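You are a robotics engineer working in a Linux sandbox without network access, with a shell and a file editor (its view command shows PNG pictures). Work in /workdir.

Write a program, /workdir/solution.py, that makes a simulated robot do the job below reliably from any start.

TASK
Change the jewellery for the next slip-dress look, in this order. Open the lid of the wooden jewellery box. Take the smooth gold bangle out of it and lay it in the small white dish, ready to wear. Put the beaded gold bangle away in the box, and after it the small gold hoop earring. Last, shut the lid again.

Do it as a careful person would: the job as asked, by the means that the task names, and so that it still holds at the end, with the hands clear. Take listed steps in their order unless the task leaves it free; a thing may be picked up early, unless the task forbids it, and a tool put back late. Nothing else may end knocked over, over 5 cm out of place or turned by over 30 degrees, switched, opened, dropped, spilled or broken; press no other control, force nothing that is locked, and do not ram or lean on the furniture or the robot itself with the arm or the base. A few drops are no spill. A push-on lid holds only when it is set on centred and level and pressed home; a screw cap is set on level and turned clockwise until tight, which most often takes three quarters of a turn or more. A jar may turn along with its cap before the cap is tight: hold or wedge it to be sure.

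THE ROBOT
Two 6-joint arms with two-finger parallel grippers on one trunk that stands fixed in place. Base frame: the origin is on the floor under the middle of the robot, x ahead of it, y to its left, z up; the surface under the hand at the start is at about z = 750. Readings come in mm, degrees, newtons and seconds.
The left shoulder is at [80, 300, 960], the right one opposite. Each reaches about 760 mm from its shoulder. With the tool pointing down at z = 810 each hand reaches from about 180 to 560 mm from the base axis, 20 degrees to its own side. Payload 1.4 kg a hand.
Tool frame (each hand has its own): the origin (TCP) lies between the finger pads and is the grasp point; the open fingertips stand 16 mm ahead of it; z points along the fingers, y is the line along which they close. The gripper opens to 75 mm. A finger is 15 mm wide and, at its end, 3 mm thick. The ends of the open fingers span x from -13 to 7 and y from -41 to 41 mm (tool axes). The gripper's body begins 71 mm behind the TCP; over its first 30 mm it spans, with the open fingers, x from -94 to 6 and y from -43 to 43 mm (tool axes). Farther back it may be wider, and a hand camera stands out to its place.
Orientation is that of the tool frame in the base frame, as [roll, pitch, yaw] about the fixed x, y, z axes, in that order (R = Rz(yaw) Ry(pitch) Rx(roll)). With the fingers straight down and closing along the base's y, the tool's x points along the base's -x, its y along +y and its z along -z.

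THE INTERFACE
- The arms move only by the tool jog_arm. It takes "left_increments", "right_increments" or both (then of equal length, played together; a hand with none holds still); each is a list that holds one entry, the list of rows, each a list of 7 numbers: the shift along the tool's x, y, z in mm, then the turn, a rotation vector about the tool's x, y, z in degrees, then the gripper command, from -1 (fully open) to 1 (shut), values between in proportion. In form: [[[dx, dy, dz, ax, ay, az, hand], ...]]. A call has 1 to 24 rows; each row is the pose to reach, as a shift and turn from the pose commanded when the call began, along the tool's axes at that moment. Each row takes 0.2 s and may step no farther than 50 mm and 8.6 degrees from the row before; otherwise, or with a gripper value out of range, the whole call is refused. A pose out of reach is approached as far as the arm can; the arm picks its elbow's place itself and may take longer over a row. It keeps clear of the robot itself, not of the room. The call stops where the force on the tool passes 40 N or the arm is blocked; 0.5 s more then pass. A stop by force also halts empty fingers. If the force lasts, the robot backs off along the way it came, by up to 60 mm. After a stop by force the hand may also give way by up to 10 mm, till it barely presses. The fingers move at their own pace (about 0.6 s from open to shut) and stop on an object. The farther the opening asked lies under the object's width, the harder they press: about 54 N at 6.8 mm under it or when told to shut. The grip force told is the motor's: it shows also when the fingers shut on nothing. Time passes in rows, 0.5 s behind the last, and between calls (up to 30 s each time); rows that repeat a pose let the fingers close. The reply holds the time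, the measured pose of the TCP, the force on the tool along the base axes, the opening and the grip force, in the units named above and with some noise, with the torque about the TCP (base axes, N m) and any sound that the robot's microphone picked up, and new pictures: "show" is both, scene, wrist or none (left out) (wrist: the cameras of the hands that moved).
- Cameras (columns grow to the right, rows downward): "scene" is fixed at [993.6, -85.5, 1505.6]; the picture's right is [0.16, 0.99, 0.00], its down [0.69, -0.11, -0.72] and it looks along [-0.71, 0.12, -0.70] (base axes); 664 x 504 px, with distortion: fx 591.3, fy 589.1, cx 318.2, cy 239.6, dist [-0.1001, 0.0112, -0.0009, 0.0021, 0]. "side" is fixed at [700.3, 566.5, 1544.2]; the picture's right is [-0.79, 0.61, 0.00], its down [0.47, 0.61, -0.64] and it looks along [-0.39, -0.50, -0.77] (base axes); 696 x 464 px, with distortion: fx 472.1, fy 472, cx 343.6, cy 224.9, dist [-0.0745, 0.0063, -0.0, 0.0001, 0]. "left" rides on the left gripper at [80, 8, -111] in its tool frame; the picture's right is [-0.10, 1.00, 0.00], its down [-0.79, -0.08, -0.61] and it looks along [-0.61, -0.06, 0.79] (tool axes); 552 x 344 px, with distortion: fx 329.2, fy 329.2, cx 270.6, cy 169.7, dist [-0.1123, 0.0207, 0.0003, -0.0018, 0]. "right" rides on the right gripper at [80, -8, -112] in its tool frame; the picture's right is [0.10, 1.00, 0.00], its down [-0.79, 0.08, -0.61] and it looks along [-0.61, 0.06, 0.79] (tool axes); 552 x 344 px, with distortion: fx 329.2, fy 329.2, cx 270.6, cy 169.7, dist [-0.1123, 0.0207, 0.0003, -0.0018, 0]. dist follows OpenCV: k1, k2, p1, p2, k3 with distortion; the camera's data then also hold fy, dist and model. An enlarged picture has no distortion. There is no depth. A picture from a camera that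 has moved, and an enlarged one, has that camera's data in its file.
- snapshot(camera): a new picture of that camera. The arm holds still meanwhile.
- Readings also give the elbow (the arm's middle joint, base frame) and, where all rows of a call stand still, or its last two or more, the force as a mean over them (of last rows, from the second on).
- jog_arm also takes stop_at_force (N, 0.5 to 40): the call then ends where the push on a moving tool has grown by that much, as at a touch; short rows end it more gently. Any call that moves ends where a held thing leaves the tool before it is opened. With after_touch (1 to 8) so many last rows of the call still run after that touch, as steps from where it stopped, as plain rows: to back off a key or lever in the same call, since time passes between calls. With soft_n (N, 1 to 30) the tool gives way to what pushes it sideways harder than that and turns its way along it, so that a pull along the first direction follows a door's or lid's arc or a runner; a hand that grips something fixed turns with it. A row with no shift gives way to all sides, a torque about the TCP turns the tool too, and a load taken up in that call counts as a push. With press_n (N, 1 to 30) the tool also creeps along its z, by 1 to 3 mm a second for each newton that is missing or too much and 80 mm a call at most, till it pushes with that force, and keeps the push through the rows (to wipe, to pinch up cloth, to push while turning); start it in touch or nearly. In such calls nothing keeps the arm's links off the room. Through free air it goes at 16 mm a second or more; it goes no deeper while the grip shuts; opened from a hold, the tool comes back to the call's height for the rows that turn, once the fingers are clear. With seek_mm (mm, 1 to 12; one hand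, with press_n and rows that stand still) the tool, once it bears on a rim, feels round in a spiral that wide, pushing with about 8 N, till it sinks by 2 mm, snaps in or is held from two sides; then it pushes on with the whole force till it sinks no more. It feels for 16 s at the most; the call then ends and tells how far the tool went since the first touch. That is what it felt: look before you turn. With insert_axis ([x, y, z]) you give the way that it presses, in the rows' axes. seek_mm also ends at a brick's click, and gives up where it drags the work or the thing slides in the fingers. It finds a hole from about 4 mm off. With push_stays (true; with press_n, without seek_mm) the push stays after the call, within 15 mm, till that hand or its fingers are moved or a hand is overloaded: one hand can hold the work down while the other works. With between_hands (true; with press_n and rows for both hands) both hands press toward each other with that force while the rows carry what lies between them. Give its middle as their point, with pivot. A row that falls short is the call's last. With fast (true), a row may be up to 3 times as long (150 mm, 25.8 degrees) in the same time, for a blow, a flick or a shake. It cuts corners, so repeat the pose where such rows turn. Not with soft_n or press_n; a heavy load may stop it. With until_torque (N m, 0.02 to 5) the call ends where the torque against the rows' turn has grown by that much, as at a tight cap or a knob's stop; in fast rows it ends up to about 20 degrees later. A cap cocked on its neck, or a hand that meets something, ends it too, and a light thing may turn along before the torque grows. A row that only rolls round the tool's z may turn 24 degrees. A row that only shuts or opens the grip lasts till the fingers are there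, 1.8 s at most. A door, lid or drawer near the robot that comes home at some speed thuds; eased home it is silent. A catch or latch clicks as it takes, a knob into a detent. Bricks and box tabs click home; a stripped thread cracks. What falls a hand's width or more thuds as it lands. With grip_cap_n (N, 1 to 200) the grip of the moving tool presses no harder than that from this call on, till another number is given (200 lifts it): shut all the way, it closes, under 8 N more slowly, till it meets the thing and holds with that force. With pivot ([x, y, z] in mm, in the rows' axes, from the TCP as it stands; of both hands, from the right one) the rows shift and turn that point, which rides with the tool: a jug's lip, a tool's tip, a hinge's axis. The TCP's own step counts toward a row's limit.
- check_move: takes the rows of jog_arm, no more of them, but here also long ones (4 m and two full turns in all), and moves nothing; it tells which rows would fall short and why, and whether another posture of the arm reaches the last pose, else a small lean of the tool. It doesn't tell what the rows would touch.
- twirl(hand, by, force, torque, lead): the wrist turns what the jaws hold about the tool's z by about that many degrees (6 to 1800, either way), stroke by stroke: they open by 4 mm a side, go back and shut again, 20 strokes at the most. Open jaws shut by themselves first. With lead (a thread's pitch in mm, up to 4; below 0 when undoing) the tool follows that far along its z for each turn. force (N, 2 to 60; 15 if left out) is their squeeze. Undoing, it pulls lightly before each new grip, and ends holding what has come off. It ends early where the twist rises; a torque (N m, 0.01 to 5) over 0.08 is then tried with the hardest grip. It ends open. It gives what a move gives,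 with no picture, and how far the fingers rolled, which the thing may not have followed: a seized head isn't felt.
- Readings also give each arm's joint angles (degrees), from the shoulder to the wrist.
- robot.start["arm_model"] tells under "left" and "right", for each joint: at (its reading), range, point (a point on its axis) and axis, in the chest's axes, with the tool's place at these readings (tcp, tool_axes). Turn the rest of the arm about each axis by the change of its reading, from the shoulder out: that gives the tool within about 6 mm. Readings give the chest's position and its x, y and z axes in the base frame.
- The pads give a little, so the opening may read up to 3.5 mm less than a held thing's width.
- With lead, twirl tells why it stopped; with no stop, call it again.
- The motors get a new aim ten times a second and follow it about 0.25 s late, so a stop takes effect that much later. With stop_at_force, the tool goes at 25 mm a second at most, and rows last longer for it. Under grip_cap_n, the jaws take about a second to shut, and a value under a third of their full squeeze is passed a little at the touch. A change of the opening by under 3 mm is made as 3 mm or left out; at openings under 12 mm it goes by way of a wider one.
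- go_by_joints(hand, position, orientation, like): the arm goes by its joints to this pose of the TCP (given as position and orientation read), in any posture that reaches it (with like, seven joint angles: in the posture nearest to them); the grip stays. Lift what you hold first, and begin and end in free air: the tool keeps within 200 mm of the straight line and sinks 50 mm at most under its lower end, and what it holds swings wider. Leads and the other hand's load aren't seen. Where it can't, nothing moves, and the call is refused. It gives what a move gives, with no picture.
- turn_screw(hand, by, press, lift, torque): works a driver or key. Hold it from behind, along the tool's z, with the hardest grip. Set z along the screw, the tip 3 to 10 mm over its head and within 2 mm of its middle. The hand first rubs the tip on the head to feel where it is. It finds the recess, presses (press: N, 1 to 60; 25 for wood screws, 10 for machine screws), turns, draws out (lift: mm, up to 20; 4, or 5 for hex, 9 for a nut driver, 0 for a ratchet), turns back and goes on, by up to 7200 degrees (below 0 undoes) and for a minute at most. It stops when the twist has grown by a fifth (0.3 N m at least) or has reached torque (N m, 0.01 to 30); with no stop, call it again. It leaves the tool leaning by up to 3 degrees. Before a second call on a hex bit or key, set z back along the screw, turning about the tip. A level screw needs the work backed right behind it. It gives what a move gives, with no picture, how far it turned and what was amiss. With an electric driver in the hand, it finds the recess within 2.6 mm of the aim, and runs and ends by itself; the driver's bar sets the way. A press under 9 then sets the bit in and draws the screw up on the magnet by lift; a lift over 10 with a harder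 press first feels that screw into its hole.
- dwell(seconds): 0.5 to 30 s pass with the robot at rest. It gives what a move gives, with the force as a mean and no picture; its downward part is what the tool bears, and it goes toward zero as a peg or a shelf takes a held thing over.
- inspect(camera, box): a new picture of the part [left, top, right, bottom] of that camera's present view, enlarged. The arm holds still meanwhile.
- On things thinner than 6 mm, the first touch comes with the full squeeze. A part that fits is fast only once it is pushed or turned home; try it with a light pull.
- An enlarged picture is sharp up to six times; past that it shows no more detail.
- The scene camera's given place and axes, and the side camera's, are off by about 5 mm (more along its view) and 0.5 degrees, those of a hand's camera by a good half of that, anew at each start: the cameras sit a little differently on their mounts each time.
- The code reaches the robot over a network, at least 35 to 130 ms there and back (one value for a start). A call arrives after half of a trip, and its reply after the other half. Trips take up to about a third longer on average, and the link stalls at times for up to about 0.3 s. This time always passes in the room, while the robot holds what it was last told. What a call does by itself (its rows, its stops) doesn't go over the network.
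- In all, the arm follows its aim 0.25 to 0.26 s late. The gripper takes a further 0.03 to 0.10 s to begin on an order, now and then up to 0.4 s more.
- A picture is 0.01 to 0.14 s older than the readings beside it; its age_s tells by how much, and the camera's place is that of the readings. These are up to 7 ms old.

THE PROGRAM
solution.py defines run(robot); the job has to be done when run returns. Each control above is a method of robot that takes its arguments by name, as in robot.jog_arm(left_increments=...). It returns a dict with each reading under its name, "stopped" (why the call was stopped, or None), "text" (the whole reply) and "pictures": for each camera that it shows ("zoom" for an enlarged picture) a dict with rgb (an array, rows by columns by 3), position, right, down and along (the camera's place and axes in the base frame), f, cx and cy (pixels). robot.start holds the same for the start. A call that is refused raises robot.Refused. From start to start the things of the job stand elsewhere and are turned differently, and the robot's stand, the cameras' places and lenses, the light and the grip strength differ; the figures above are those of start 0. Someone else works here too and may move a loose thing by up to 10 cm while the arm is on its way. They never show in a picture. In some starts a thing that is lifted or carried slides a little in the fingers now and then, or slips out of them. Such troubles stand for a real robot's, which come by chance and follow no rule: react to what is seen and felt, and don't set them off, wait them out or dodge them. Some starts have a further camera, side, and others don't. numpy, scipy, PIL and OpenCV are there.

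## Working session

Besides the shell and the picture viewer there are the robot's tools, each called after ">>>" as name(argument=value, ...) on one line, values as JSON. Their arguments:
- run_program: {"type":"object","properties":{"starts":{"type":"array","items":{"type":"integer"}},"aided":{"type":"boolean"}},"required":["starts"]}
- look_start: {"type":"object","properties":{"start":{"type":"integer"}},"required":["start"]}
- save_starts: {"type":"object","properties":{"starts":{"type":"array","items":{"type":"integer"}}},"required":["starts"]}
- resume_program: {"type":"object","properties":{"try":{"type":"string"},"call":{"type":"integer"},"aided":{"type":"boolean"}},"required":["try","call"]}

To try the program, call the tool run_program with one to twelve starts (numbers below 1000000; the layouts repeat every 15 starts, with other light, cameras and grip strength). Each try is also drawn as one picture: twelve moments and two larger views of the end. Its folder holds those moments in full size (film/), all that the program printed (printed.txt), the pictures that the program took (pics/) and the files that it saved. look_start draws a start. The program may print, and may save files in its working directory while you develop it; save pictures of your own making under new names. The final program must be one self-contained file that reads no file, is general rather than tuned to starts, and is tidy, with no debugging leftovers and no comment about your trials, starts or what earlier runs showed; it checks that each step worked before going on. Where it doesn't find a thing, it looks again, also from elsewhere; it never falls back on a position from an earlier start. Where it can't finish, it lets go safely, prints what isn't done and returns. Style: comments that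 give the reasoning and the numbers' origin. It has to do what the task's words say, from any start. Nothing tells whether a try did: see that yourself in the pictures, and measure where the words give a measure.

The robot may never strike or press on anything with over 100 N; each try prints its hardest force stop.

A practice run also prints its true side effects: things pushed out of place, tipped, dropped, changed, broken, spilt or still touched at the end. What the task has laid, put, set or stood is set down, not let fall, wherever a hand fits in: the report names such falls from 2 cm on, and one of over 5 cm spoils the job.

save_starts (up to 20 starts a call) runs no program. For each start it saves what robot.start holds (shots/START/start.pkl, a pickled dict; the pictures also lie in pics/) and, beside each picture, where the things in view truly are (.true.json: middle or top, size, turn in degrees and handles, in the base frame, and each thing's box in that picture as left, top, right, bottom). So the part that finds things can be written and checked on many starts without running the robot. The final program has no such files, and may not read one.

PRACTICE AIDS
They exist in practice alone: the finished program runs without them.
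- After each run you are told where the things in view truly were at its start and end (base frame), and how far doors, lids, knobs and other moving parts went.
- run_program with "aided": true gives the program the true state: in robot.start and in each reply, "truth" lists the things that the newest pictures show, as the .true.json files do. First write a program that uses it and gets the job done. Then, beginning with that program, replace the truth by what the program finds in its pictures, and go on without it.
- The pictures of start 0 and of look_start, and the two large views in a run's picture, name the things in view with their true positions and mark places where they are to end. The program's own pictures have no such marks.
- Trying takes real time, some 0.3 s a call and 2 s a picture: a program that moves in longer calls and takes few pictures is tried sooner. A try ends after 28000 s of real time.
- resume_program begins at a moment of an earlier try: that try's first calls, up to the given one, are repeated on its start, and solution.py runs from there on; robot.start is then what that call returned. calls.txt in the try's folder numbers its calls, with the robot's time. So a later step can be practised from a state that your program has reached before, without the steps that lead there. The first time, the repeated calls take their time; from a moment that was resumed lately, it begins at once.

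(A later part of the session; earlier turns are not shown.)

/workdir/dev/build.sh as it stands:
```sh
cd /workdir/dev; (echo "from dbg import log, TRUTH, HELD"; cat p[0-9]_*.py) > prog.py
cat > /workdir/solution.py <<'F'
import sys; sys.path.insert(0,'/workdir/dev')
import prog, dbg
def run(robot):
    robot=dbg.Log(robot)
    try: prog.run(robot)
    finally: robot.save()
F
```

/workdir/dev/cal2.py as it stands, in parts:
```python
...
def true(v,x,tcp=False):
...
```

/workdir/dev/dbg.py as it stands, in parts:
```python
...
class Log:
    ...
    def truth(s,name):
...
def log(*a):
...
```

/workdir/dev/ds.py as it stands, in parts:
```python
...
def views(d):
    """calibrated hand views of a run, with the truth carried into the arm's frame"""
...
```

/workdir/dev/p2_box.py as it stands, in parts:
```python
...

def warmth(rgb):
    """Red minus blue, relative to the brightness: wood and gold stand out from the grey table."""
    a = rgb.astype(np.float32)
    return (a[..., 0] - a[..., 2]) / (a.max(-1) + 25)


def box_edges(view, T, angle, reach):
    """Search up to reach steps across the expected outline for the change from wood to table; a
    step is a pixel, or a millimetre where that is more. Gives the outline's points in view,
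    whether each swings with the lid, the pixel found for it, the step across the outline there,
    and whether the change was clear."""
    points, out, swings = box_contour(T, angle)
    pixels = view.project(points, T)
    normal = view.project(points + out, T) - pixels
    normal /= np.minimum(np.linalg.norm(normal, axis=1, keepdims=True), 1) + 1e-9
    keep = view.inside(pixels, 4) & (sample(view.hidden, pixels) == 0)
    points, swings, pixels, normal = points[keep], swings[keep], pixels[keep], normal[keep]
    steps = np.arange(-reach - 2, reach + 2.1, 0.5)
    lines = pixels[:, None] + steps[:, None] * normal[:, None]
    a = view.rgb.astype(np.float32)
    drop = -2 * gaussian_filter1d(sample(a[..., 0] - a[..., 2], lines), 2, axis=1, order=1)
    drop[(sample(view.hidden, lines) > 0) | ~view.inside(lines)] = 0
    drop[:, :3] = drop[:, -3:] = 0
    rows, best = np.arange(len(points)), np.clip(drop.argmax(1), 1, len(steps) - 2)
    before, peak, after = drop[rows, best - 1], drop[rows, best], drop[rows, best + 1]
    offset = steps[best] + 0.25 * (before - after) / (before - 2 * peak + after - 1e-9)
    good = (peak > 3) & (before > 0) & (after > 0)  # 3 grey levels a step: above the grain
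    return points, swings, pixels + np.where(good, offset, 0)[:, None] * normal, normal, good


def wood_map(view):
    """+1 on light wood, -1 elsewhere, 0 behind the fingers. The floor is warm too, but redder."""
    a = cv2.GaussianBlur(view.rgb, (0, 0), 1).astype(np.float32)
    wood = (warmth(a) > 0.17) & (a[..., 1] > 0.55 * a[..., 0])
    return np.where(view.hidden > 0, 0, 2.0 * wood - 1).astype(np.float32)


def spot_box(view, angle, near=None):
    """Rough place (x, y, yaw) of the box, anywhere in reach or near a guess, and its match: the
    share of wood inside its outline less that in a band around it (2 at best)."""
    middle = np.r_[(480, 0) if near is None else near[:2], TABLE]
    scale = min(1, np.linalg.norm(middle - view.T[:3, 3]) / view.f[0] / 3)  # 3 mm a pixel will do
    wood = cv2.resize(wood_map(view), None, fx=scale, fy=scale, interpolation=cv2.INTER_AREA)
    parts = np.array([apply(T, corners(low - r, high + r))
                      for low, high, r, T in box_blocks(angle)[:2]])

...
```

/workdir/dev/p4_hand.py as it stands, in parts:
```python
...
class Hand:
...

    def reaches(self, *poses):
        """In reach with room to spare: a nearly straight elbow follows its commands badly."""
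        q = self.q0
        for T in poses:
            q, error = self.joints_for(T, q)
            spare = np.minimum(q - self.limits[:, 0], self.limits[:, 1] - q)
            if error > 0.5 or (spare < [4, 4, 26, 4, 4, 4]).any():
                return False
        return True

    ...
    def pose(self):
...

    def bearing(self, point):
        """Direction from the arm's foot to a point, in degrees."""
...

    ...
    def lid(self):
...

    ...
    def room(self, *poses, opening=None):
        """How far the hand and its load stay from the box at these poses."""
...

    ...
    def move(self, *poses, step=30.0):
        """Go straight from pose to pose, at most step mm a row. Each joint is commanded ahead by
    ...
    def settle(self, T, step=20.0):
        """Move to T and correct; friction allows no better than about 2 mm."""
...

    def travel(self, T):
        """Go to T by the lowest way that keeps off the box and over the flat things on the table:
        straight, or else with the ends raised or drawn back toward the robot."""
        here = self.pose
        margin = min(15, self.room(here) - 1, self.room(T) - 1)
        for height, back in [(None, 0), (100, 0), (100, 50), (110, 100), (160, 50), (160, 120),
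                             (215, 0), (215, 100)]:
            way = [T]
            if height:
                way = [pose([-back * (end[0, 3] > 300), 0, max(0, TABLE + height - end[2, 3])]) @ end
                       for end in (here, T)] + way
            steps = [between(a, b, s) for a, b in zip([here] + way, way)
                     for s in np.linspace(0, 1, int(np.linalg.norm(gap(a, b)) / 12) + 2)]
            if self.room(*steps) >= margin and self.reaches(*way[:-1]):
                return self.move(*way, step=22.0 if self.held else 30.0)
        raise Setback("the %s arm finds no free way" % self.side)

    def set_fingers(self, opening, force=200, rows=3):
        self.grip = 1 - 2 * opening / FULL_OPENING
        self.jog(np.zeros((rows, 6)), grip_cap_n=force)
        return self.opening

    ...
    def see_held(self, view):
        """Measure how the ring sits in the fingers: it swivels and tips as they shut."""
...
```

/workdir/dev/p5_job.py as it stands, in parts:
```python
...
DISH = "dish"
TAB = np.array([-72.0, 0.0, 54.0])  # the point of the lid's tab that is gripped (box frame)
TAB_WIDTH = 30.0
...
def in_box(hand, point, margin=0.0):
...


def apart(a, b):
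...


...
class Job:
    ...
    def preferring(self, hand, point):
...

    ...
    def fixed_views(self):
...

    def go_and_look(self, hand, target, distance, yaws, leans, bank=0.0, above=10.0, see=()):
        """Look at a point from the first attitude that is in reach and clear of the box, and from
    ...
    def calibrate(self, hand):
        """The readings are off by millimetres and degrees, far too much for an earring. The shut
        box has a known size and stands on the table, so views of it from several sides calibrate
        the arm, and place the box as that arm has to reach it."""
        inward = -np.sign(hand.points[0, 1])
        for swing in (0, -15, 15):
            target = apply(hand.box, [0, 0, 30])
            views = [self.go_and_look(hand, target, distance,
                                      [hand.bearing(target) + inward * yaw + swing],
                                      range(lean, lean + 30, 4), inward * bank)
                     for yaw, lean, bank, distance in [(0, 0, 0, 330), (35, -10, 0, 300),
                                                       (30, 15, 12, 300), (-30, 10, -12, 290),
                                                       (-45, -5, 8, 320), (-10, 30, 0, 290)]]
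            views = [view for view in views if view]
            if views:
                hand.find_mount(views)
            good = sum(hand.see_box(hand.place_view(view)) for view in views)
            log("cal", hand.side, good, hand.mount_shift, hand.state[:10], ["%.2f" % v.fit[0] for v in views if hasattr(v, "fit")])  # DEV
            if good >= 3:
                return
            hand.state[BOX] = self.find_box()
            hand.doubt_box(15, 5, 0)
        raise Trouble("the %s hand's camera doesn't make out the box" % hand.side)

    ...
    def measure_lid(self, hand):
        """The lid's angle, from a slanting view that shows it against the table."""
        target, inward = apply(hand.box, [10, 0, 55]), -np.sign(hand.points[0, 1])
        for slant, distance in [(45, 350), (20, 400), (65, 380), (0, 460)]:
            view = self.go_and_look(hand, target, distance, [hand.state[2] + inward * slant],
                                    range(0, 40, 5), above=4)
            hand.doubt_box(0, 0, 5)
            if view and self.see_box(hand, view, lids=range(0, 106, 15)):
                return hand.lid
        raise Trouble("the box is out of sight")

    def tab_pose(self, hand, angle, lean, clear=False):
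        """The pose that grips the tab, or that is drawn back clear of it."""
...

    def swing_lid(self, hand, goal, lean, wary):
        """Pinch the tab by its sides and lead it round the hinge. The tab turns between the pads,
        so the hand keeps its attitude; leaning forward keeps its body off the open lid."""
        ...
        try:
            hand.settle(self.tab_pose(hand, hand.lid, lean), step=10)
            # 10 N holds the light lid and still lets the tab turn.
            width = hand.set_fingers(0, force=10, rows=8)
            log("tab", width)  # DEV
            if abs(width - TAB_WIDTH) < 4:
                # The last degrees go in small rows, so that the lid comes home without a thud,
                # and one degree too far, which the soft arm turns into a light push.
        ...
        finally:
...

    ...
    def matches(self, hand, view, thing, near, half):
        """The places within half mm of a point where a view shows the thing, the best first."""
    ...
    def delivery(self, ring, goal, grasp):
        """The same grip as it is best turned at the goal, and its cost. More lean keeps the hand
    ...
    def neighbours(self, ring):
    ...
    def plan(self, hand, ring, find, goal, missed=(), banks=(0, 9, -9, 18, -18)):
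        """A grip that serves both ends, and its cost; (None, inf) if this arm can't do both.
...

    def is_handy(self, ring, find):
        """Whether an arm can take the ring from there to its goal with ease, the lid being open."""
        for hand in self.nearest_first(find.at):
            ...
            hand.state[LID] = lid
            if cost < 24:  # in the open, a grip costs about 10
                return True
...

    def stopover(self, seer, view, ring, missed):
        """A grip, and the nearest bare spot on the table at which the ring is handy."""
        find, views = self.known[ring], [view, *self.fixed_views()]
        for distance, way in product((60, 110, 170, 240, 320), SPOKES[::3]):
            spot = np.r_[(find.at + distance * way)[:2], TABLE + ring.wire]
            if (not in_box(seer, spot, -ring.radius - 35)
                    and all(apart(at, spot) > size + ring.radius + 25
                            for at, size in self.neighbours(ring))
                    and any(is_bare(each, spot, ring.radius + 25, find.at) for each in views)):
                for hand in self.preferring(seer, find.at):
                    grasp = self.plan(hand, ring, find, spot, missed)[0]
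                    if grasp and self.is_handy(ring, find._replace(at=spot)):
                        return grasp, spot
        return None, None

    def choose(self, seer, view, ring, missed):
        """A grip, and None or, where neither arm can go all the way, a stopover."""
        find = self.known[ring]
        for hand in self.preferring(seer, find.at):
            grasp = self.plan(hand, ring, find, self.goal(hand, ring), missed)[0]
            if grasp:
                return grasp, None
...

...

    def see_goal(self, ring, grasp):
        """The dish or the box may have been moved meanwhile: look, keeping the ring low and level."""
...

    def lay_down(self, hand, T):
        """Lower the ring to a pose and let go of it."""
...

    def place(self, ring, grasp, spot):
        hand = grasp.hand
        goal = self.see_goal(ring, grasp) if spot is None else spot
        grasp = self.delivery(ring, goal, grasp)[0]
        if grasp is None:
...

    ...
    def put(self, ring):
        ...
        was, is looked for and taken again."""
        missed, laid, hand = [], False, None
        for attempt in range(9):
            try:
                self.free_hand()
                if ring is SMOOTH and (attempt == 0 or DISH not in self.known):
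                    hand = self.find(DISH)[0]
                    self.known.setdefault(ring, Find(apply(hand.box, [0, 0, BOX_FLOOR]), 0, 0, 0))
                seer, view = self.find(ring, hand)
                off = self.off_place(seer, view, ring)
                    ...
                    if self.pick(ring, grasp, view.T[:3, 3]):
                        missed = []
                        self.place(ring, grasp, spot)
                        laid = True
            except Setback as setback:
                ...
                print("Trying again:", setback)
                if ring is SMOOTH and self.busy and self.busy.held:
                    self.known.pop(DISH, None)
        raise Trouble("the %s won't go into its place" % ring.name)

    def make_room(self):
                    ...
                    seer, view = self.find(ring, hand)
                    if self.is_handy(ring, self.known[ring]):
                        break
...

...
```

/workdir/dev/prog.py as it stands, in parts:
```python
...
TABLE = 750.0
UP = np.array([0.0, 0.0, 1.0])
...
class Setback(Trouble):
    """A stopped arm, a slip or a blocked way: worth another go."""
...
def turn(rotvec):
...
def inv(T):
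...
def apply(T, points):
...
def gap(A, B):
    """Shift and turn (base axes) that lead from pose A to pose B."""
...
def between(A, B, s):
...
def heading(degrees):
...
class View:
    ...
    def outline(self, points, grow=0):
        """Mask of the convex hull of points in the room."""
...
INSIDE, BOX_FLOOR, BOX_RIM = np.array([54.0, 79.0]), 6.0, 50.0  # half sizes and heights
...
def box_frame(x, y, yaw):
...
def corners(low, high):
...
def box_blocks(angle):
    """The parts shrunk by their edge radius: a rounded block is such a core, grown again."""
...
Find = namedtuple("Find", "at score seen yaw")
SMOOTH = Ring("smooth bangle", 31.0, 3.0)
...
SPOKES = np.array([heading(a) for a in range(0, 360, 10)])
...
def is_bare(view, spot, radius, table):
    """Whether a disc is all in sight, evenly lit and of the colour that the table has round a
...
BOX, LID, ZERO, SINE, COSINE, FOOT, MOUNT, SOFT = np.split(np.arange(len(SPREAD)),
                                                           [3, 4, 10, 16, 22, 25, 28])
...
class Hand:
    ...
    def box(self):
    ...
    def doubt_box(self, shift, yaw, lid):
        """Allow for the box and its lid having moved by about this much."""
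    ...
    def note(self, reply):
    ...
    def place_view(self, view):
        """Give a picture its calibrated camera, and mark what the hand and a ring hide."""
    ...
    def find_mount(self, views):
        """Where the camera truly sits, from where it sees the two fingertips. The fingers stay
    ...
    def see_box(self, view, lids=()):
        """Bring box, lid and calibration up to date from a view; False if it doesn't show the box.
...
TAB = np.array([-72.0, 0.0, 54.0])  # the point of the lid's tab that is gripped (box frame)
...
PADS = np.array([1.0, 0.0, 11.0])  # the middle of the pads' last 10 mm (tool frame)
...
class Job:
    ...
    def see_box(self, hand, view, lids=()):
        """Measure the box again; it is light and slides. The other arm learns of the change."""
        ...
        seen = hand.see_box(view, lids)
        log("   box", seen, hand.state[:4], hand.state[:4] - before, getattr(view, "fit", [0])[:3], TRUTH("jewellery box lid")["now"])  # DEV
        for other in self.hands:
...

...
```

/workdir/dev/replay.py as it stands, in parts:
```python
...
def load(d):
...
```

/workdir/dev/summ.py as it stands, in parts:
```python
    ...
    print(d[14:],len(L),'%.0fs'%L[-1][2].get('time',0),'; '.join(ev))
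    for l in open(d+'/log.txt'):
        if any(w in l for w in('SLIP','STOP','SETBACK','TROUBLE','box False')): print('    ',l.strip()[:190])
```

View /tmp/m.png

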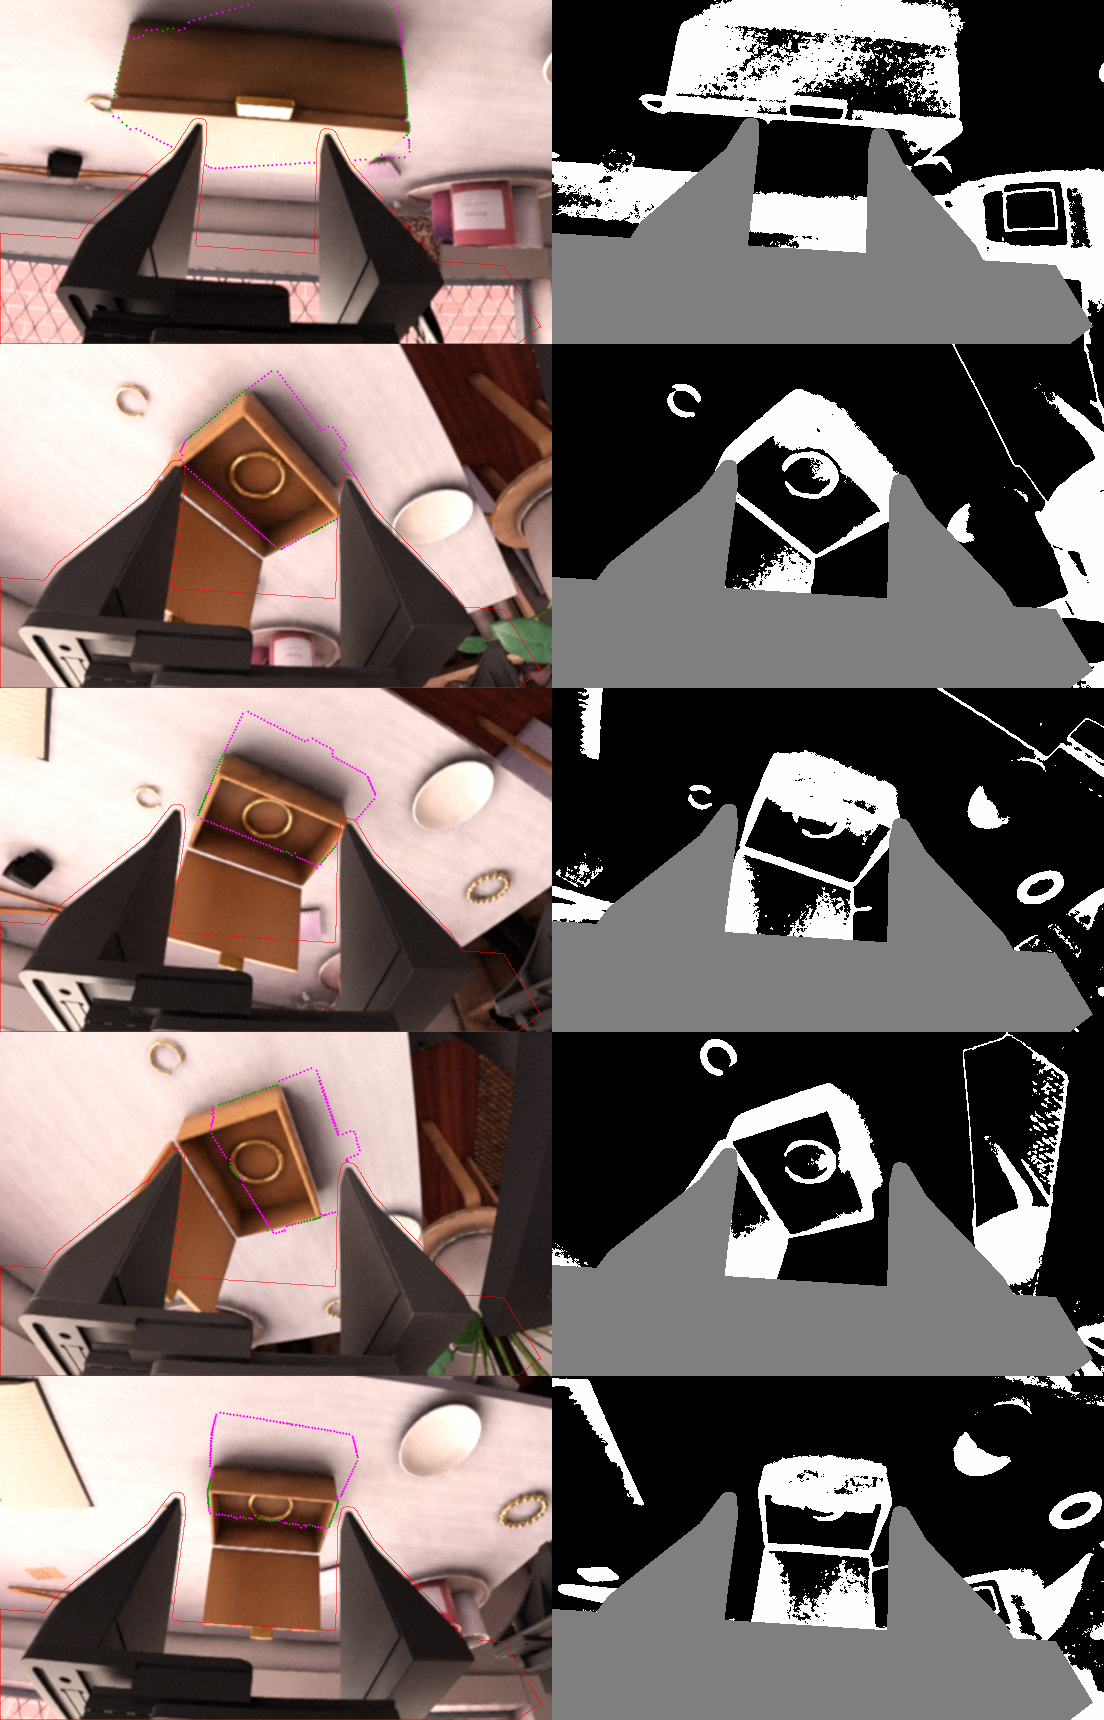

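```bash
cd /workdir; cat > dev/t_wood.py <<'E'
import sys; sys.path.insert(0,'/workdir/dev')
from ds import *
def feats(v):
    a=cv2.GaussianBlur(v.rgb,(0,0),1).astype(np.float32)
    m=a.max(-1)+25
    return (a[...,0]-a[...,2])/m,(a[...,1]-a[...,2])/m,a.mean(-1)
for d in sorted(glob.glob('runs/01[569]*')):
    if not os.path.exists(d+'/log.pkl'): continue
    vs=views(d)
    for side in('left','right'):
        I,O,M=[],[],[]
        for v in vs:
            if v.side!=side: continue
            fr=box_frame(*v.box[:3]);mask=np.zeros(v.hidden.shape,np.uint8)
            P=[apply(fr@T,corners(lo-r,hi+r)) for lo,hi,r,T in box_blocks(v.box[3])[:2]]
            if (apply(inv(v.T),np.vstack(P))[:,2]<30).any(): continue
            for p in P: mask|=v.outline(p)
            ins=(cv2.erode(mask,np.ones((7,7),np.uint8))>0)&(v.hidden==0)
            band=(cv2.dilate(mask,np.ones((31,31),np.uint8))>cv2.dilate(mask,np.ones((7,7),np.uint8)))&(v.hidden==0)
            if ins.sum()<3000: continue
            f=feats(v);br=f[2]>np.percentile(f[2],70)
            I.append(np.c_[f[0][ins],f[1][ins]][::20]);O.append(np.c_[f[0][band],f[1][band]][::10]);M.append(np.median(f[1][br]))
        I,O=np.vstack(I),np.vstack(O)
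        np.set_printoptions(precision=2)
        print(d[5:],side[0],'in G-B',np.percentile(I[:,1],[2,10,50]),'out',np.percentile(O[:,1],[10,50,90,98]),'R-B in',np.percentile(I[:,0],[2,10,50]),'out',np.percentile(O[:,0],[50,90,98]),'%.2f %.2f'%(min(M),max(M)))
E
time python dev/t_wood.py
```

```text
015_start10 l in G-B [0.05 0.08 0.14] out [-0.1  -0.06 -0.04  0.08] R-B in [0.17 0.25 0.39] out [-0.03  0.01  0.18] -0.06 -0.04
015_start10 r in G-B [0.03 0.1  0.17] out [-0.08 -0.06 -0.01  0.  ] R-B in [0.09 0.26 0.39] out [-0.03  0.02  0.05] -0.04 -0.00
015_start13 l in G-B [0.13 0.15 0.2 ] out [-0.03 -0.01  0.02  0.09] R-B in [0.26 0.31 0.45] out [0.02 0.12 0.16] -0.02 -0.00
015_start13 r in G-B [0.09 0.14 0.2 ] out [-0.05 -0.03  0.    0.01] R-B in [0.19 0.28 0.41] out [-0.02  0.08  0.1 ] -0.03 -0.02
015_start3 l in G-B [0.09 0.14 0.18] out [-0.01  0.    0.01  0.18] R-B in [0.24 0.35 0.48] out [0.07 0.15 0.37] -0.00 0.00
015_start3 r in G-B [0.06 0.12 0.17] out [-0.04 -0.03 -0.01  0.03] R-B in [0.12 0.31 0.44] out [0.02 0.1  0.13] -0.03 -0.02
015_start5 l in G-B [0.06 0.08 0.14] out [-0.09 -0.07 -0.04  0.05] R-B in [0.19 0.24 0.39] out [-0.05  0.04  0.13] -0.07 0.00
015_start5 r in G-B [0.06 0.12 0.18] out [-0.07 -0.05 -0.02  0.  ] R-B in [0.17 0.33 0.45] out [-0.01  0.07  0.13] -0.05 -0.01
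015_start6 l in G-B [0.01 0.06 0.15] out [-0.12 -0.08  0.    0.04] R-B in [0.04 0.14 0.32] out [-0.13 -0.05  0.04] -0.09 0.00
015_start6 r in G-B [0.01 0.11 0.19] out [-0.09 -0.07 -0.05  0.01] R-B in [0.04 0.23 0.36] out [-0.11 -0.06  0.02] -0.06 -0.03
015_start7 l in G-B [0.09 0.13 0.17] out [-0.03 -0.01  0.    0.04] R-B in [0.23 0.33 0.46] out [0.05 0.12 0.15] -0.01 -0.00
015_start7 r in G-B [0.04 0.11 0.17] out [-0.06 -0.05 -0.    0.01] R-B in [0.07 0.25 0.42] out [-0.02  0.05  0.13] -0.05 0.00
015_start8 l in G-B [0.06 0.15 0.19] out [-0.04 -0.03 -0.02  0.1 ] R-B in [0.19 0.37 0.46] out [0.05 0.07 0.23] -0.04 -0.01
015_start8 r in G-B [0.   0.16 0.2 ] out [-0.06 -0.05 -0.03 -0.01] R-B in [0.01 0.34 0.42] out [-0.02  0.    0.02] -0.05 -0.02
015_start9 l in G-B [0.04 0.08 0.15] out [-0.07 -0.04 -0.02  0.03] R-B in [0.11 0.2  0.38] out [-0.01  0.03  0.08] -0.04 -0.02
015_start9 r in G-B [0.03 0.08 0.16] out [-0.07 -0.05 -0.03 -0.  ] R-B in [0.04 0.19 0.37] out [-0.01  0.04  0.08] -0.04 -0.02
016_start11 l in G-B [0.04 0.09 0.15] out [-0.09 -0.06  0.    0.07] R-B in [0.11 0.23 0.36] out [-0.05  0.    0.14] -0.06 0.00
016_start11 r in G-B [0.06 0.13 0.18] out [-0.04 -0.02  0.    0.09] R-B in [0.17 0.34 0.46] out [0.06 0.09 0.29] -0.02 0.01
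016_start12 l in G-B [0.07 0.11 0.17] out [-0.07 -0.06 -0.04  0.1 ] R-B in [0.21 0.29 0.41] out [-0.02  0.03  0.19] -0.07 -0.04
016_start12 r in G-B [0.03 0.14 0.19] out [-0.08 -0.07 -0.05  0.05] R-B in [0.08 0.3  0.4 ] out [-0.06 -0.01  0.16] -0.07 0.00
016_start2 l in G-B [0.08 0.1  0.16] out [-0.06 -0.02  0.    0.04] R-B in [0.21 0.25 0.4 ] out [0.03 0.06 0.15] -0.02 0.00
016_start2 r in G-B [-0.    0.08  0.15] out [-0.11 -0.09  0.    0.07] R-B in [0.01 0.18 0.33] out [-0.1  -0.04  0.14] -0.08 0.00
016_start4 l in G-B [0.04 0.1  0.16] out [-0.09 -0.05 -0.03  0.06] R-B in [0.11 0.24 0.41] out [-0.02  0.    0.16] -0.04 -0.02
016_start4 r in G-B [-0.01  0.08  0.15] out [-0.1  -0.08 -0.04  0.09] R-B in [0.02 0.22 0.38] out [-0.04 -0.01  0.22] -0.06 -0.03
016_start7 l in G-B [0.09 0.13 0.17] out [-0.03 -0.01  0.    0.06] R-B in [0.23 0.33 0.46] out [0.05 0.12 0.18] -0.01 -0.00
016_start7 r in G-B [0.04 0.13 0.18] out [-0.07 -0.05 -0.    0.07] R-B in [0.1  0.32 0.45] out [-0.02  0.05  0.29] -0.05 0.00
016_start9 l in G-B [0.04 0.09 0.16] out [-0.07 -0.04 -0.02  0.05] R-B in [0.11 0.2  0.4 ] out [-0.01  0.03  0.14] -0.03 -0.02
016_start9 r in G-B [0.03 0.11 0.17] out [-0.07 -0.05 -0.03  0.  ] R-B in [0.09 0.26 0.42] out [-0.01  0.04  0.17] -0.04 -0.02
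019_start101 l in G-B [0.08 0.15 0.19] out [-0.    0.    0.01  0.13] R-B in [0.18 0.3  0.44] out [0.08 0.13 0.26] 0.00 0.01
019_start101 r in G-B [0.05 0.16 0.2 ] out [-0.01  0.    0.01  0.34] R-B in [0.1  0.26 0.43] out [0.09 0.13 0.48] -0.00 0.01
019_start2033 l in G-B [0.05 0.1  0.16] out [-0.05 -0.03 -0.02  0.06] R-B in [0.13 0.27 0.42] out [-0.    0.07  0.16] -0.03 -0.02
019_start2033 r in G-B [0.03 0.11 0.17] out [-0.06 -0.04 -0.03  0.13] R-B in [0.08 0.28 0.44] out [0.   0.07 0.31] -0.04 -0.02
019_start24 l in G-B [0.1  0.15 0.22] out [-0.02 -0.01  0.01  0.09] R-B in [0.15 0.26 0.4 ] out [-0.01  0.05  0.14] -0.02 -0.01
019_start24 r in G-B [0.12 0.19 0.23] out [0.01 0.02 0.05 0.11] R-B in [0.26 0.42 0.49] out [0.09 0.14 0.24] 0.00 0.03
019_start26 l in G-B [0.09 0.13 0.18] out [-0.01  0.    0.01  0.1 ] R-B in [0.21 0.34 0.47] out [0.06 0.15 0.24] -0.00 -0.00
019_start26 r in G-B [0.09 0.16 0.2 ] out [0.01 0.02 0.03 0.07] R-B in [0.13 0.36 0.51] out [0.13 0.19 0.26] 0.02 0.03
019_start40417 l in G-B [0.06 0.1  0.16] out [-0.1  -0.08 -0.05  0.07] R-B in [0.17 0.25 0.36] out [-0.06  0.04  0.15] -0.09 -0.01
019_start40417 r in G-B [0.02 0.12 0.17] out [-0.08 -0.06 -0.03  0.02] R-B in [0.1  0.35 0.43] out [0.03 0.11 0.21] -0.07 -0.04
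019_start555555 l in G-B [0.08 0.12 0.17] out [-0.02 -0.01  0.01  0.09] R-B in [0.24 0.3  0.44] out [0.05 0.15 0.23] -0.01 0.00
019_start555555 r in G-B [0.06 0.12 0.18] out [-0.02 -0.01  0.    0.09] R-B in [0.14 0.32 0.48] out [0.07 0.16 0.28] -0.01 0.01
019_start7 l in G-B [0.09 0.13 0.17] out [-0.03 -0.01  0.    0.1 ] R-B in [0.22 0.33 0.46] out [0.05 0.12 0.22] -0.01 -0.00
019_start7 r in G-B [0.04 0.12 0.19] out [-0.07 -0.05 -0.    0.1 ] R-B in [0.06 0.29 0.44] out [-0.02  0.04  0.2 ] -0.05 0.00
019_start718 l in G-B [0.07 0.1  0.15] out [-0.08 -0.05 -0.03  0.03] R-B in [0.21 0.29 0.42] out [-0.02  0.07  0.11] -0.05 -0.04
019_start718 r in G-B [0.05 0.11 0.17] out [-0.08 -0.06 -0.04  0.04] R-B in [0.17 0.31 0.43] out [-0.03  0.06  0.16] -0.06 -0.03
real	0m58.355s
user	0m57.584s
sys	0m1.273s
```

```bash
cd /workdir/dev; python - <<'E'
s=open('p2_box.py').read()
a=s.index('def warmth(rgb):'); b=s.index('def box_edges')
s=s[:a]+s[b:]
a=s.index('def wood_map(view):'); b=s.index('def spot_box')
s=s[:a]+'''def wood_map(view):
    """+1 on light wood, -1 elsewhere, 0 behind the fingers. Relative to the brightness, the wood
    has 0.1 to 0.25 more green over blue than the grey things, which show the camera's cast."""
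    a = cv2.GaussianBlur(view.rgb, (0, 0), 1).astype(np.float32)
    red, green = ((a[..., k] - a[..., 2]) / (a.max(-1) + 25) for k in (0, 1))
    grey = (np.abs(red) < 0.2) & (a.min(-1) > 80) & (a.max(-1) < 250)
    wood = (green > (np.median(green[grey]) if grey.any() else 0) + 0.08) & (red > green)
    return np.where(view.hidden > 0, 0, 2.0 * wood - 1).astype(np.float32)


'''+s[b:]
open('p2_box.py','w').write(s)
E
grep -n warmth p*.py | grep -v prog; sh build.sh; cd ..
cat > dev/t_moved2.py <<'E'
import sys; sys.path.insert(0,'/workdir/dev')
from replay import *
import dbg,time,glob
rng=np.random.default_rng(int(sys.argv[1]));tot=np.zeros(3,int)
for d in sys.argv[2:]:
    H,V,L=load(d)
    for side,h in H.items():
        vs=V[side];b=vs[0].truth['jewellery box'];h.state[BOX]=b['centre'][:2]+[0]
        h.find_mount(vs[:6])
        for v in vs[:6]: h.see_box(h.place_view(v))
        a=h.state[2]-b['yaw'];M=h.box@inv(box_frame(*b['centre'][:2],b['yaw']))
        S,C=h.state.copy(),h.covariance.copy()
        calls={int(l[1:l.index(']')]) for l in open(d+'/log.txt') if '   box' in l}
        for v in vs:
            if v.call not in calls: continue
            t=v.truth;b=t['jewellery box'];true=np.r_[apply(M,b['centre'])[:2],b['yaw']+a,t['jewellery box lid']['now']]
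            r=rng.uniform(12,100);h.state,h.covariance=S.copy(),C.copy()
            h.state[:4]=true+np.r_[r*heading(rng.uniform(0,360))[:2],rng.uniform(-15,15),0];h.place_view(v);h.doubt_box(2,1,2)
            slant=v.opening>70 and np.linalg.norm(v.T[:3,3]-apply(box_frame(*true[:3]),[10,0,55]))>335 and side==('right' if True else 'left')
            ok=h.see_box(v,range(0,106,15) if slant else ());e=h.state[:4]-true
            k=1 if not ok else 0 if np.abs(e).max()<6 else 2;tot[k]+=1
            if k: print(d[5:],side,v.call,'open %.0f'%v.opening,'lid %.0f'%true[3],slant,'r %.0f'%r,['','lost','WRONG'][k],e if k==2 else '',flush=True)
print(tot)
E
(python dev/t_moved2.py 0 runs/019_start{26,7,24,101,718} runs/015_start{6,3} > /tmp/a.txt &  python dev/t_moved2.py 1 runs/019_start{40417,2033,555555} runs/016_start{2,4,12,11} > /tmp/b.txt; wait); cat /tmp/a.txt /tmp/b.txt
```

```text
019_start26 left 94 open 11 lid 102 False r 13 lost 
019_start26 right 38 open 55 lid -0 False r 94 lost 
019_start26 right 49 open 75 lid 101 True r 87 lost 
019_start26 right 55 open 75 lid 101 True r 23 WRONG [ -3.6 -11.8  -2.3   1.6]
019_start7 left 78 open 75 lid 104 False r 66 lost 
019_start7 left 111 open 12 lid 104 False r 98 lost 
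019_start7 right 157 open 55 lid 104 False r 19 lost 
019_start101 right 125 open 55 lid 105 False r 88 lost 
019_start718 right 130 open 55 lid 105 False r 61 lost 
015_start6 right 121 open 55 lid 104 False r 69 lost 
015_start6 right 134 open 55 lid 105 False r 17 lost 
015_start3 left 44 open 75 lid 105 False r 39 WRONG [12.8 -1.3 -0.6 -0. ]
015_start3 right 117 open 75 lid 105 False r 71 WRONG [14.7 -0.5 -0.   0. ]
015_start3 right 122 open 55 lid 105 False r 63 lost 
015_start3 right 128 open 55 lid 105 False r 62 lost 
[52 12  3]
019_start2033 right 126 open 75 lid 105 True r 15 WRONG [-6.8 -2.2  0.9  1.2]
019_start2033 right 129 open 55 lid 105 False r 17 lost 
019_start555555 right 135 open 55 lid 105 False r 97 lost 
016_start2 right 128 open 55 lid 105 False r 76 lost 
016_start4 right 120 open 55 lid 105 False r 40 lost 
016_start12 left 81 open 12 lid 105 False r 73 lost 
016_start12 right 120 open 55 lid 105 False r 86 lost 
016_start11 right 130 open 55 lid 105 False r 65 lost 
[57  7  1]
```

```bash
cd /workdir; cat > dev/t_tab.py <<'E'
import sys; sys.path.insert(0,'/workdir/dev')
from replay import *
import dbg,glob,re
for d in sorted(glob.glob('runs/01[69]*')):
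    H,V,L=load(d)
    lines=open(d+'/log.txt').read().split('\n')
    tabs=[int(l[1:l.index(']')]) for l in lines if '] tab' in l]
    for c in tabs[:1]:
        side='right' if 'right_increments' in L[c][1] else 'left'
        h=H[side];vs=V[side];b=vs[0].truth['jewellery box'];h.state[BOX]=b['centre'][:2]+[0];h.find_mount(vs[:6])
        for v in vs[:6]: h.see_box(h.place_view(v))
        v=[v for v in vs if v.call<c][-1];h.doubt_box(2,1,2);h.see_box(h.place_view(v))
        out=[]
        for i in list(range(v.call+1,c+1)):
            h.note(L[i][2]);out.append(apply(inv(h.box)@h.pose,PADS)-TAB)
        bx=lambda i:np.array([t for t in L[i][2]['truth'] if t['name']=='jewellery box' and 'top' not in t][0]['centre'])
        print(d[5:],side,*out,bx(c)-bx(c-1),bx(c+2)-bx(c))
E
python dev/t_tab.py
```

```text
016_start11 right [-1.4  0.1  2.1] [-1.   0.8  1.5] [0. 1. 0.] [2. 0. 0.]
016_start12 right [-0.7  1.9  2.6] [1.1 2.  1.4] [-0.1 -1.7 -0.1] [-1.2 -2.3 -1.4] [ 0. -1.  0.] [4. 5. 0.]
016_start2 right [-1.8 -0.6  1. ] [0.2 0.7 1.4] [0. 1. 0.] [0. 1. 0.]
016_start4 right [-1.2 -0.1  1.5] [ 0.3 -0.4  2.4] [0. 1. 0.] [2. 2. 0.]
016_start7 right [-1.   0.1  0.4] [-0.7 -0.7  0.3] [0. 0. 0.] [3. 2. 0.]
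016_start9 right [-1.5  2.3  1.8] [1.4 0.5 0.6] [1.1 0.3 0.1] [0. 1. 0.] [0. 1. 0.]
019_start101 right [-0.9 -0.4  0.6] [0.1 0.6 0.4] [0. 1. 0.] [2. 0. 0.]
019_start2033 right [0.9 1.4 2.8] [-0.8 -0.4  0. ] [-0.4 -1.1 -0.9] [0. 0. 0.] [4. 3. 0.]
019_start24 right [-1.9  0.1  0.8] [-0.2  0.5  1.3] [-0.1 -0.2  1. ] [0. 1. 0.] [2. 1. 0.]
019_start26 right [1.2 3.1 4.7] [1.  2.9 4.3] [1.  2.8 3.7] [-2.1 -5.1 -8.2] [ 1. -2.  0.] [23.  7.  0.]
019_start40417 right [ 0.4 -0.9  2.7] [ 0.6 -0.9  1.7] [0. 0. 0.] [5. 2. 0.]
019_start555555 right [-1.1  1.4  2. ] [1.2 1.2 0.3] [1.5 1.1 0.1] [0. 1. 0.] [2. 2. 0.]
019_start7 right [0.7 0.5 1.9] [1.3 0.8 1.7] [0. 1. 0.] [1. 0. 0.]
019_start718 right [-0.2  1.6  1.5] [0.9 2.1 1.6] [0. 3. 0.] [-1.  0.  0.]
```

```bash
cd /workdir/dev; python - <<'E'
s=open('p4_hand.py').read()
def rep(a,b,n=1):
    global s
    assert s.count(a)==n,(a,s.count(a))
    s=s.replace(a,b)
a=s.index('    def travel(self, T):'); b=s.index('    def set_fingers')
s=s[:a]+'''    def is_free(self, A, B, margin):
        steps = np.linspace(0, 1, int(np.linalg.norm(gap(A, B)) / 12) + 2)
        return self.room(*[between(A, B, s) for s in steps]) >= margin

    def ways_out(self, T, margin):
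        """Poses above T, drawn back toward the arm's foot or leaning more, each with a cost."""
        ways = [(0, T)]
        for rise, back, lean in product((0, 35, 80, 130, 180), (0, 50, 120), (0, 20)):
            out = pose(rise * UP - back * heading(self.bearing(T[:3, 3]))) @ T
            out = out @ pose(R=turn([0, -lean, 0]))
            # Nearer than x = 230 the hand would be under the robot's shoulders.
            if out[0, 3] > 230 and self.reaches(out, elbow=12) and self.is_free(T, out, margin):
                ways.append((rise + back / 2 + lean + 1, out))
        return ways

    def travel(self, T):
        """Go to T by a low way that keeps off the box. Both ends are above the flat things on the
        table, and no part of the way is lower."""
        here, step = self.pose, 22.0 if self.held else 30.0
        margin = min(15, self.room(here) - 1, self.room(T) - 1)
        if self.is_free(here, T, margin):
            return self.move(T, step=step)
        for margin in (margin, min(margin, 6) - 2):
            pairs = product(self.ways_out(here, margin), self.ways_out(T, margin))
            for (first, A), (last, B) in sorted(pairs, key=lambda pair: pair[0][0] + pair[1][0]):
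                if self.is_free(A, B, margin):
                    log("   way", first, last, margin)  # DEV
                    return self.move(*[P for cost, P in ((first, A), (last, B)) if cost], T, step=step)
        raise Setback("the %s arm finds no free way" % self.side)

'''+s[b:]
rep('def reaches(self, *poses):','def reaches(self, *poses, elbow=26):')
rep('[4, 4, 26, 4, 4, 4]','[4, 4, elbow, 4, 4, 4]')
open('p4_hand.py','w').write(s)

s=open('p5_job.py').read()
rep('TAB = np.array([-72.0, 0.0, 54.0])  # the point of the lid\'s tab that is gripped (box frame)',
    '# The point of the lid\'s tab that is gripped (box frame). The fingertips reach 11 mm past it, which\n# leaves them 4 mm from the lid.\nTAB = np.array([-75.0, 0.0, 54.0])')
rep('''        for slant, distance in [(45, 350), (20, 400), (65, 380), (0, 460)]:
            view = self.go_and_look(hand, target, distance, [hand.state[2] + inward * slant],
                                    range(0, 40, 5), above=4)
            hand.doubt_box(0, 0, 5)
            if view and self.see_box(hand, view, lids=range(0, 106, 15)):
                return hand.lid
''','''        for slant, distance in [(45, 350), (20, 400), (65, 380), (0, 460), (35, 480), (45, 350)]:
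            before = hand.state[BOX]
            view = self.go_and_look(hand, apply(hand.box, [10, 0, 55]), distance,
                                    [before[2] + inward * slant], range(0, 40, 5), above=4)
            hand.doubt_box(0, 0, 5)
            if view and self.see_box(hand, view, lids=range(0, 106, 15)):
                if apart(hand.state, before) < 10:
                    return hand.lid
                hand.doubt_box(8, 3, 0)  # it has been moved: a second view makes sure
''')
rep('''        target, inward = apply(hand.box, [10, 0, 55]), -np.sign(hand.points[0, 1])
        for slant''','''        inward = -np.sign(hand.points[0, 1])
        for slant''')
rep('''            hand.settle(self.tab_pose(hand, hand.lid, lean), step=10)
            # 10 N holds the light lid and still lets the tab turn.
            width = hand.set_fingers(0, force=10, rows=8)
            log("tab", width)  # DEV
            if abs(width - TAB_WIDTH) < 4:
''','''            T = self.tab_pose(hand, hand.lid, lean)
            hand.settle(T, step=10)
            # 10 N holds the light lid and still lets the tab turn.
            width = hand.set_fingers(0, force=10, rows=8)
            log("tab", width, gap(T, hand.pose))  # DEV
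            # A grip that is off by more would jam the lid and drag the box along.
            if abs(width - TAB_WIDTH) < 4 and np.hypot(*gap(T, hand.pose)[[0, 2]]) < 5.5:
''')
a=s.index('    def see_goal'); b=s.index('    def lay_down')
s=s[:a]+'''    def see_goal(self, ring, grasp, wary):
        """The dish or the box may have been moved meanwhile: look, keeping the ring low. The ring
        spoils the view, so a failure to see the place only counts if wary."""
        hand = grasp.hand
        for farther in (0, 80, 30):
            goal = self.goal(hand, ring)
            there = self.delivery(ring, goal, grasp)[0] or grasp
            target, distance = (goal, 230) if ring is SMOOTH else (apply(hand.box, [0, 0, 25]), 280)
            view = self.go_and_look(hand, target, distance + farther, [there.yaw, hand.bearing(goal)],
                                    range(there.lean, there.lean + 31, 5), there.bank, above=13)
            if view is None:
                continue
            hand.see_held(view)
            if ring is SMOOTH:
                seen = next(self.matches(hand, view, DISH, goal, 150), None)
                self.known[DISH] = seen or self.known[DISH]
            else:
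                seen = self.see_box(hand, view)
            if seen and apart(self.goal(hand, ring), goal) < 15:
                return
        if wary:
            raise Setback("the place for the %s isn't where it was" % ring.name)

'''+s[b:]
rep('''    def place(self, ring, grasp, spot):
        hand = grasp.hand
        goal = self.see_goal(ring, grasp) if spot is None else spot
''','''    def place(self, ring, grasp, goal):
        hand = grasp.hand
''')
rep('''                        missed = []
                        self.place(ring, grasp, spot)
''','''                        missed, lifts = [], lifts + 1
                        if spot is None:
                            self.see_goal(ring, grasp, wary=lifts % 2 == 1)
                        self.place(ring, grasp, self.goal(hand, ring) if spot is None else spot)
''')
rep('missed, laid, hand = [], False, None','missed, lifts, laid, hand = [], 0, False, None')
rep('''                if ring is SMOOTH and self.busy and self.busy.held:
                    self.known.pop(DISH, None)
''','''                unsure = bool(self.busy and self.busy.held)
''')
rep('''                if ring is SMOOTH and (attempt == 0 or DISH not in self.known):
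                    hand = self.find(DISH)[0]
                    self.known.setdefault(ring, Find(apply(hand.box, [0, 0, BOX_FLOOR]), 0, 0, 0))
''','''                if ring is SMOOTH and unsure:
                    hand = self.find(DISH)[0]
                    self.known.setdefault(ring, Find(apply(hand.box, [0, 0, BOX_FLOOR]), 0, 0, 0))
                elif unsure and lifts:
                    self.measure_lid(hand)
                unsure = False
''')
rep('''        for attempt in range(9):
            try:''','''        unsure = True  # of where the dish or the box stands
        for _ in range(9):
            try:''')
rep('''    def is_handy(self, ring, find):
        """Whether an arm can take the ring from there to its goal with ease, the lid being open."""''',
'''    def is_handy(self, ring, find, limit):
        """Whether an arm can take the ring from there to its goal, the lid being open, at less
        than this cost. In the open a grip costs about 10; at full stretch, about 18."""''')
rep('if cost < 24:  # in the open, a grip costs about 10','if cost < limit:')
rep('self.is_handy(ring, self.known[ring])','self.is_handy(ring, self.known[ring], 22)')
a=s.index('    def stopover'); b=s.index('    def choose')
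s=s[:a]+'''    def stopover(self, seer, view, ring, missed):
        """A grip, and a bare spot on the table at which the ring is handy: one close by, but
        rather within 420 mm of an arm's foot, where the fingers can stand upright."""
        find, views = self.known[ring], [view, *self.fixed_views()]
        spots = [np.r_[(find.at + distance * way)[:2], TABLE + ring.wire]
                 for distance, way in product((60, 110, 170, 240, 320), SPOKES[::3])]
        spots.sort(key=lambda spot: apart(spot, find.at) + 2 * max(
            420, min(apart(spot, hand.points[0]) for hand in self.hands)))
        for spot in spots:
            if (not in_box(seer, spot, -ring.radius - 35)
                    and all(apart(at, spot) > size + ring.radius + 25
                            for at, size in self.neighbours(ring))
                    and any(is_bare(each, spot, ring.radius + 25, find.at) for each in views)
                    and self.is_handy(ring, find._replace(at=spot), 16)):
                for hand in self.preferring(seer, find.at):
                    grasp = self.plan(hand, ring, find, spot, missed)[0]
                    if grasp:
                        return grasp, spot
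        return None, None

'''+s[b:]
open('p5_job.py','w').write(s)
E
sh build.sh; python -c "import prog"
```

```text
(no output)
```

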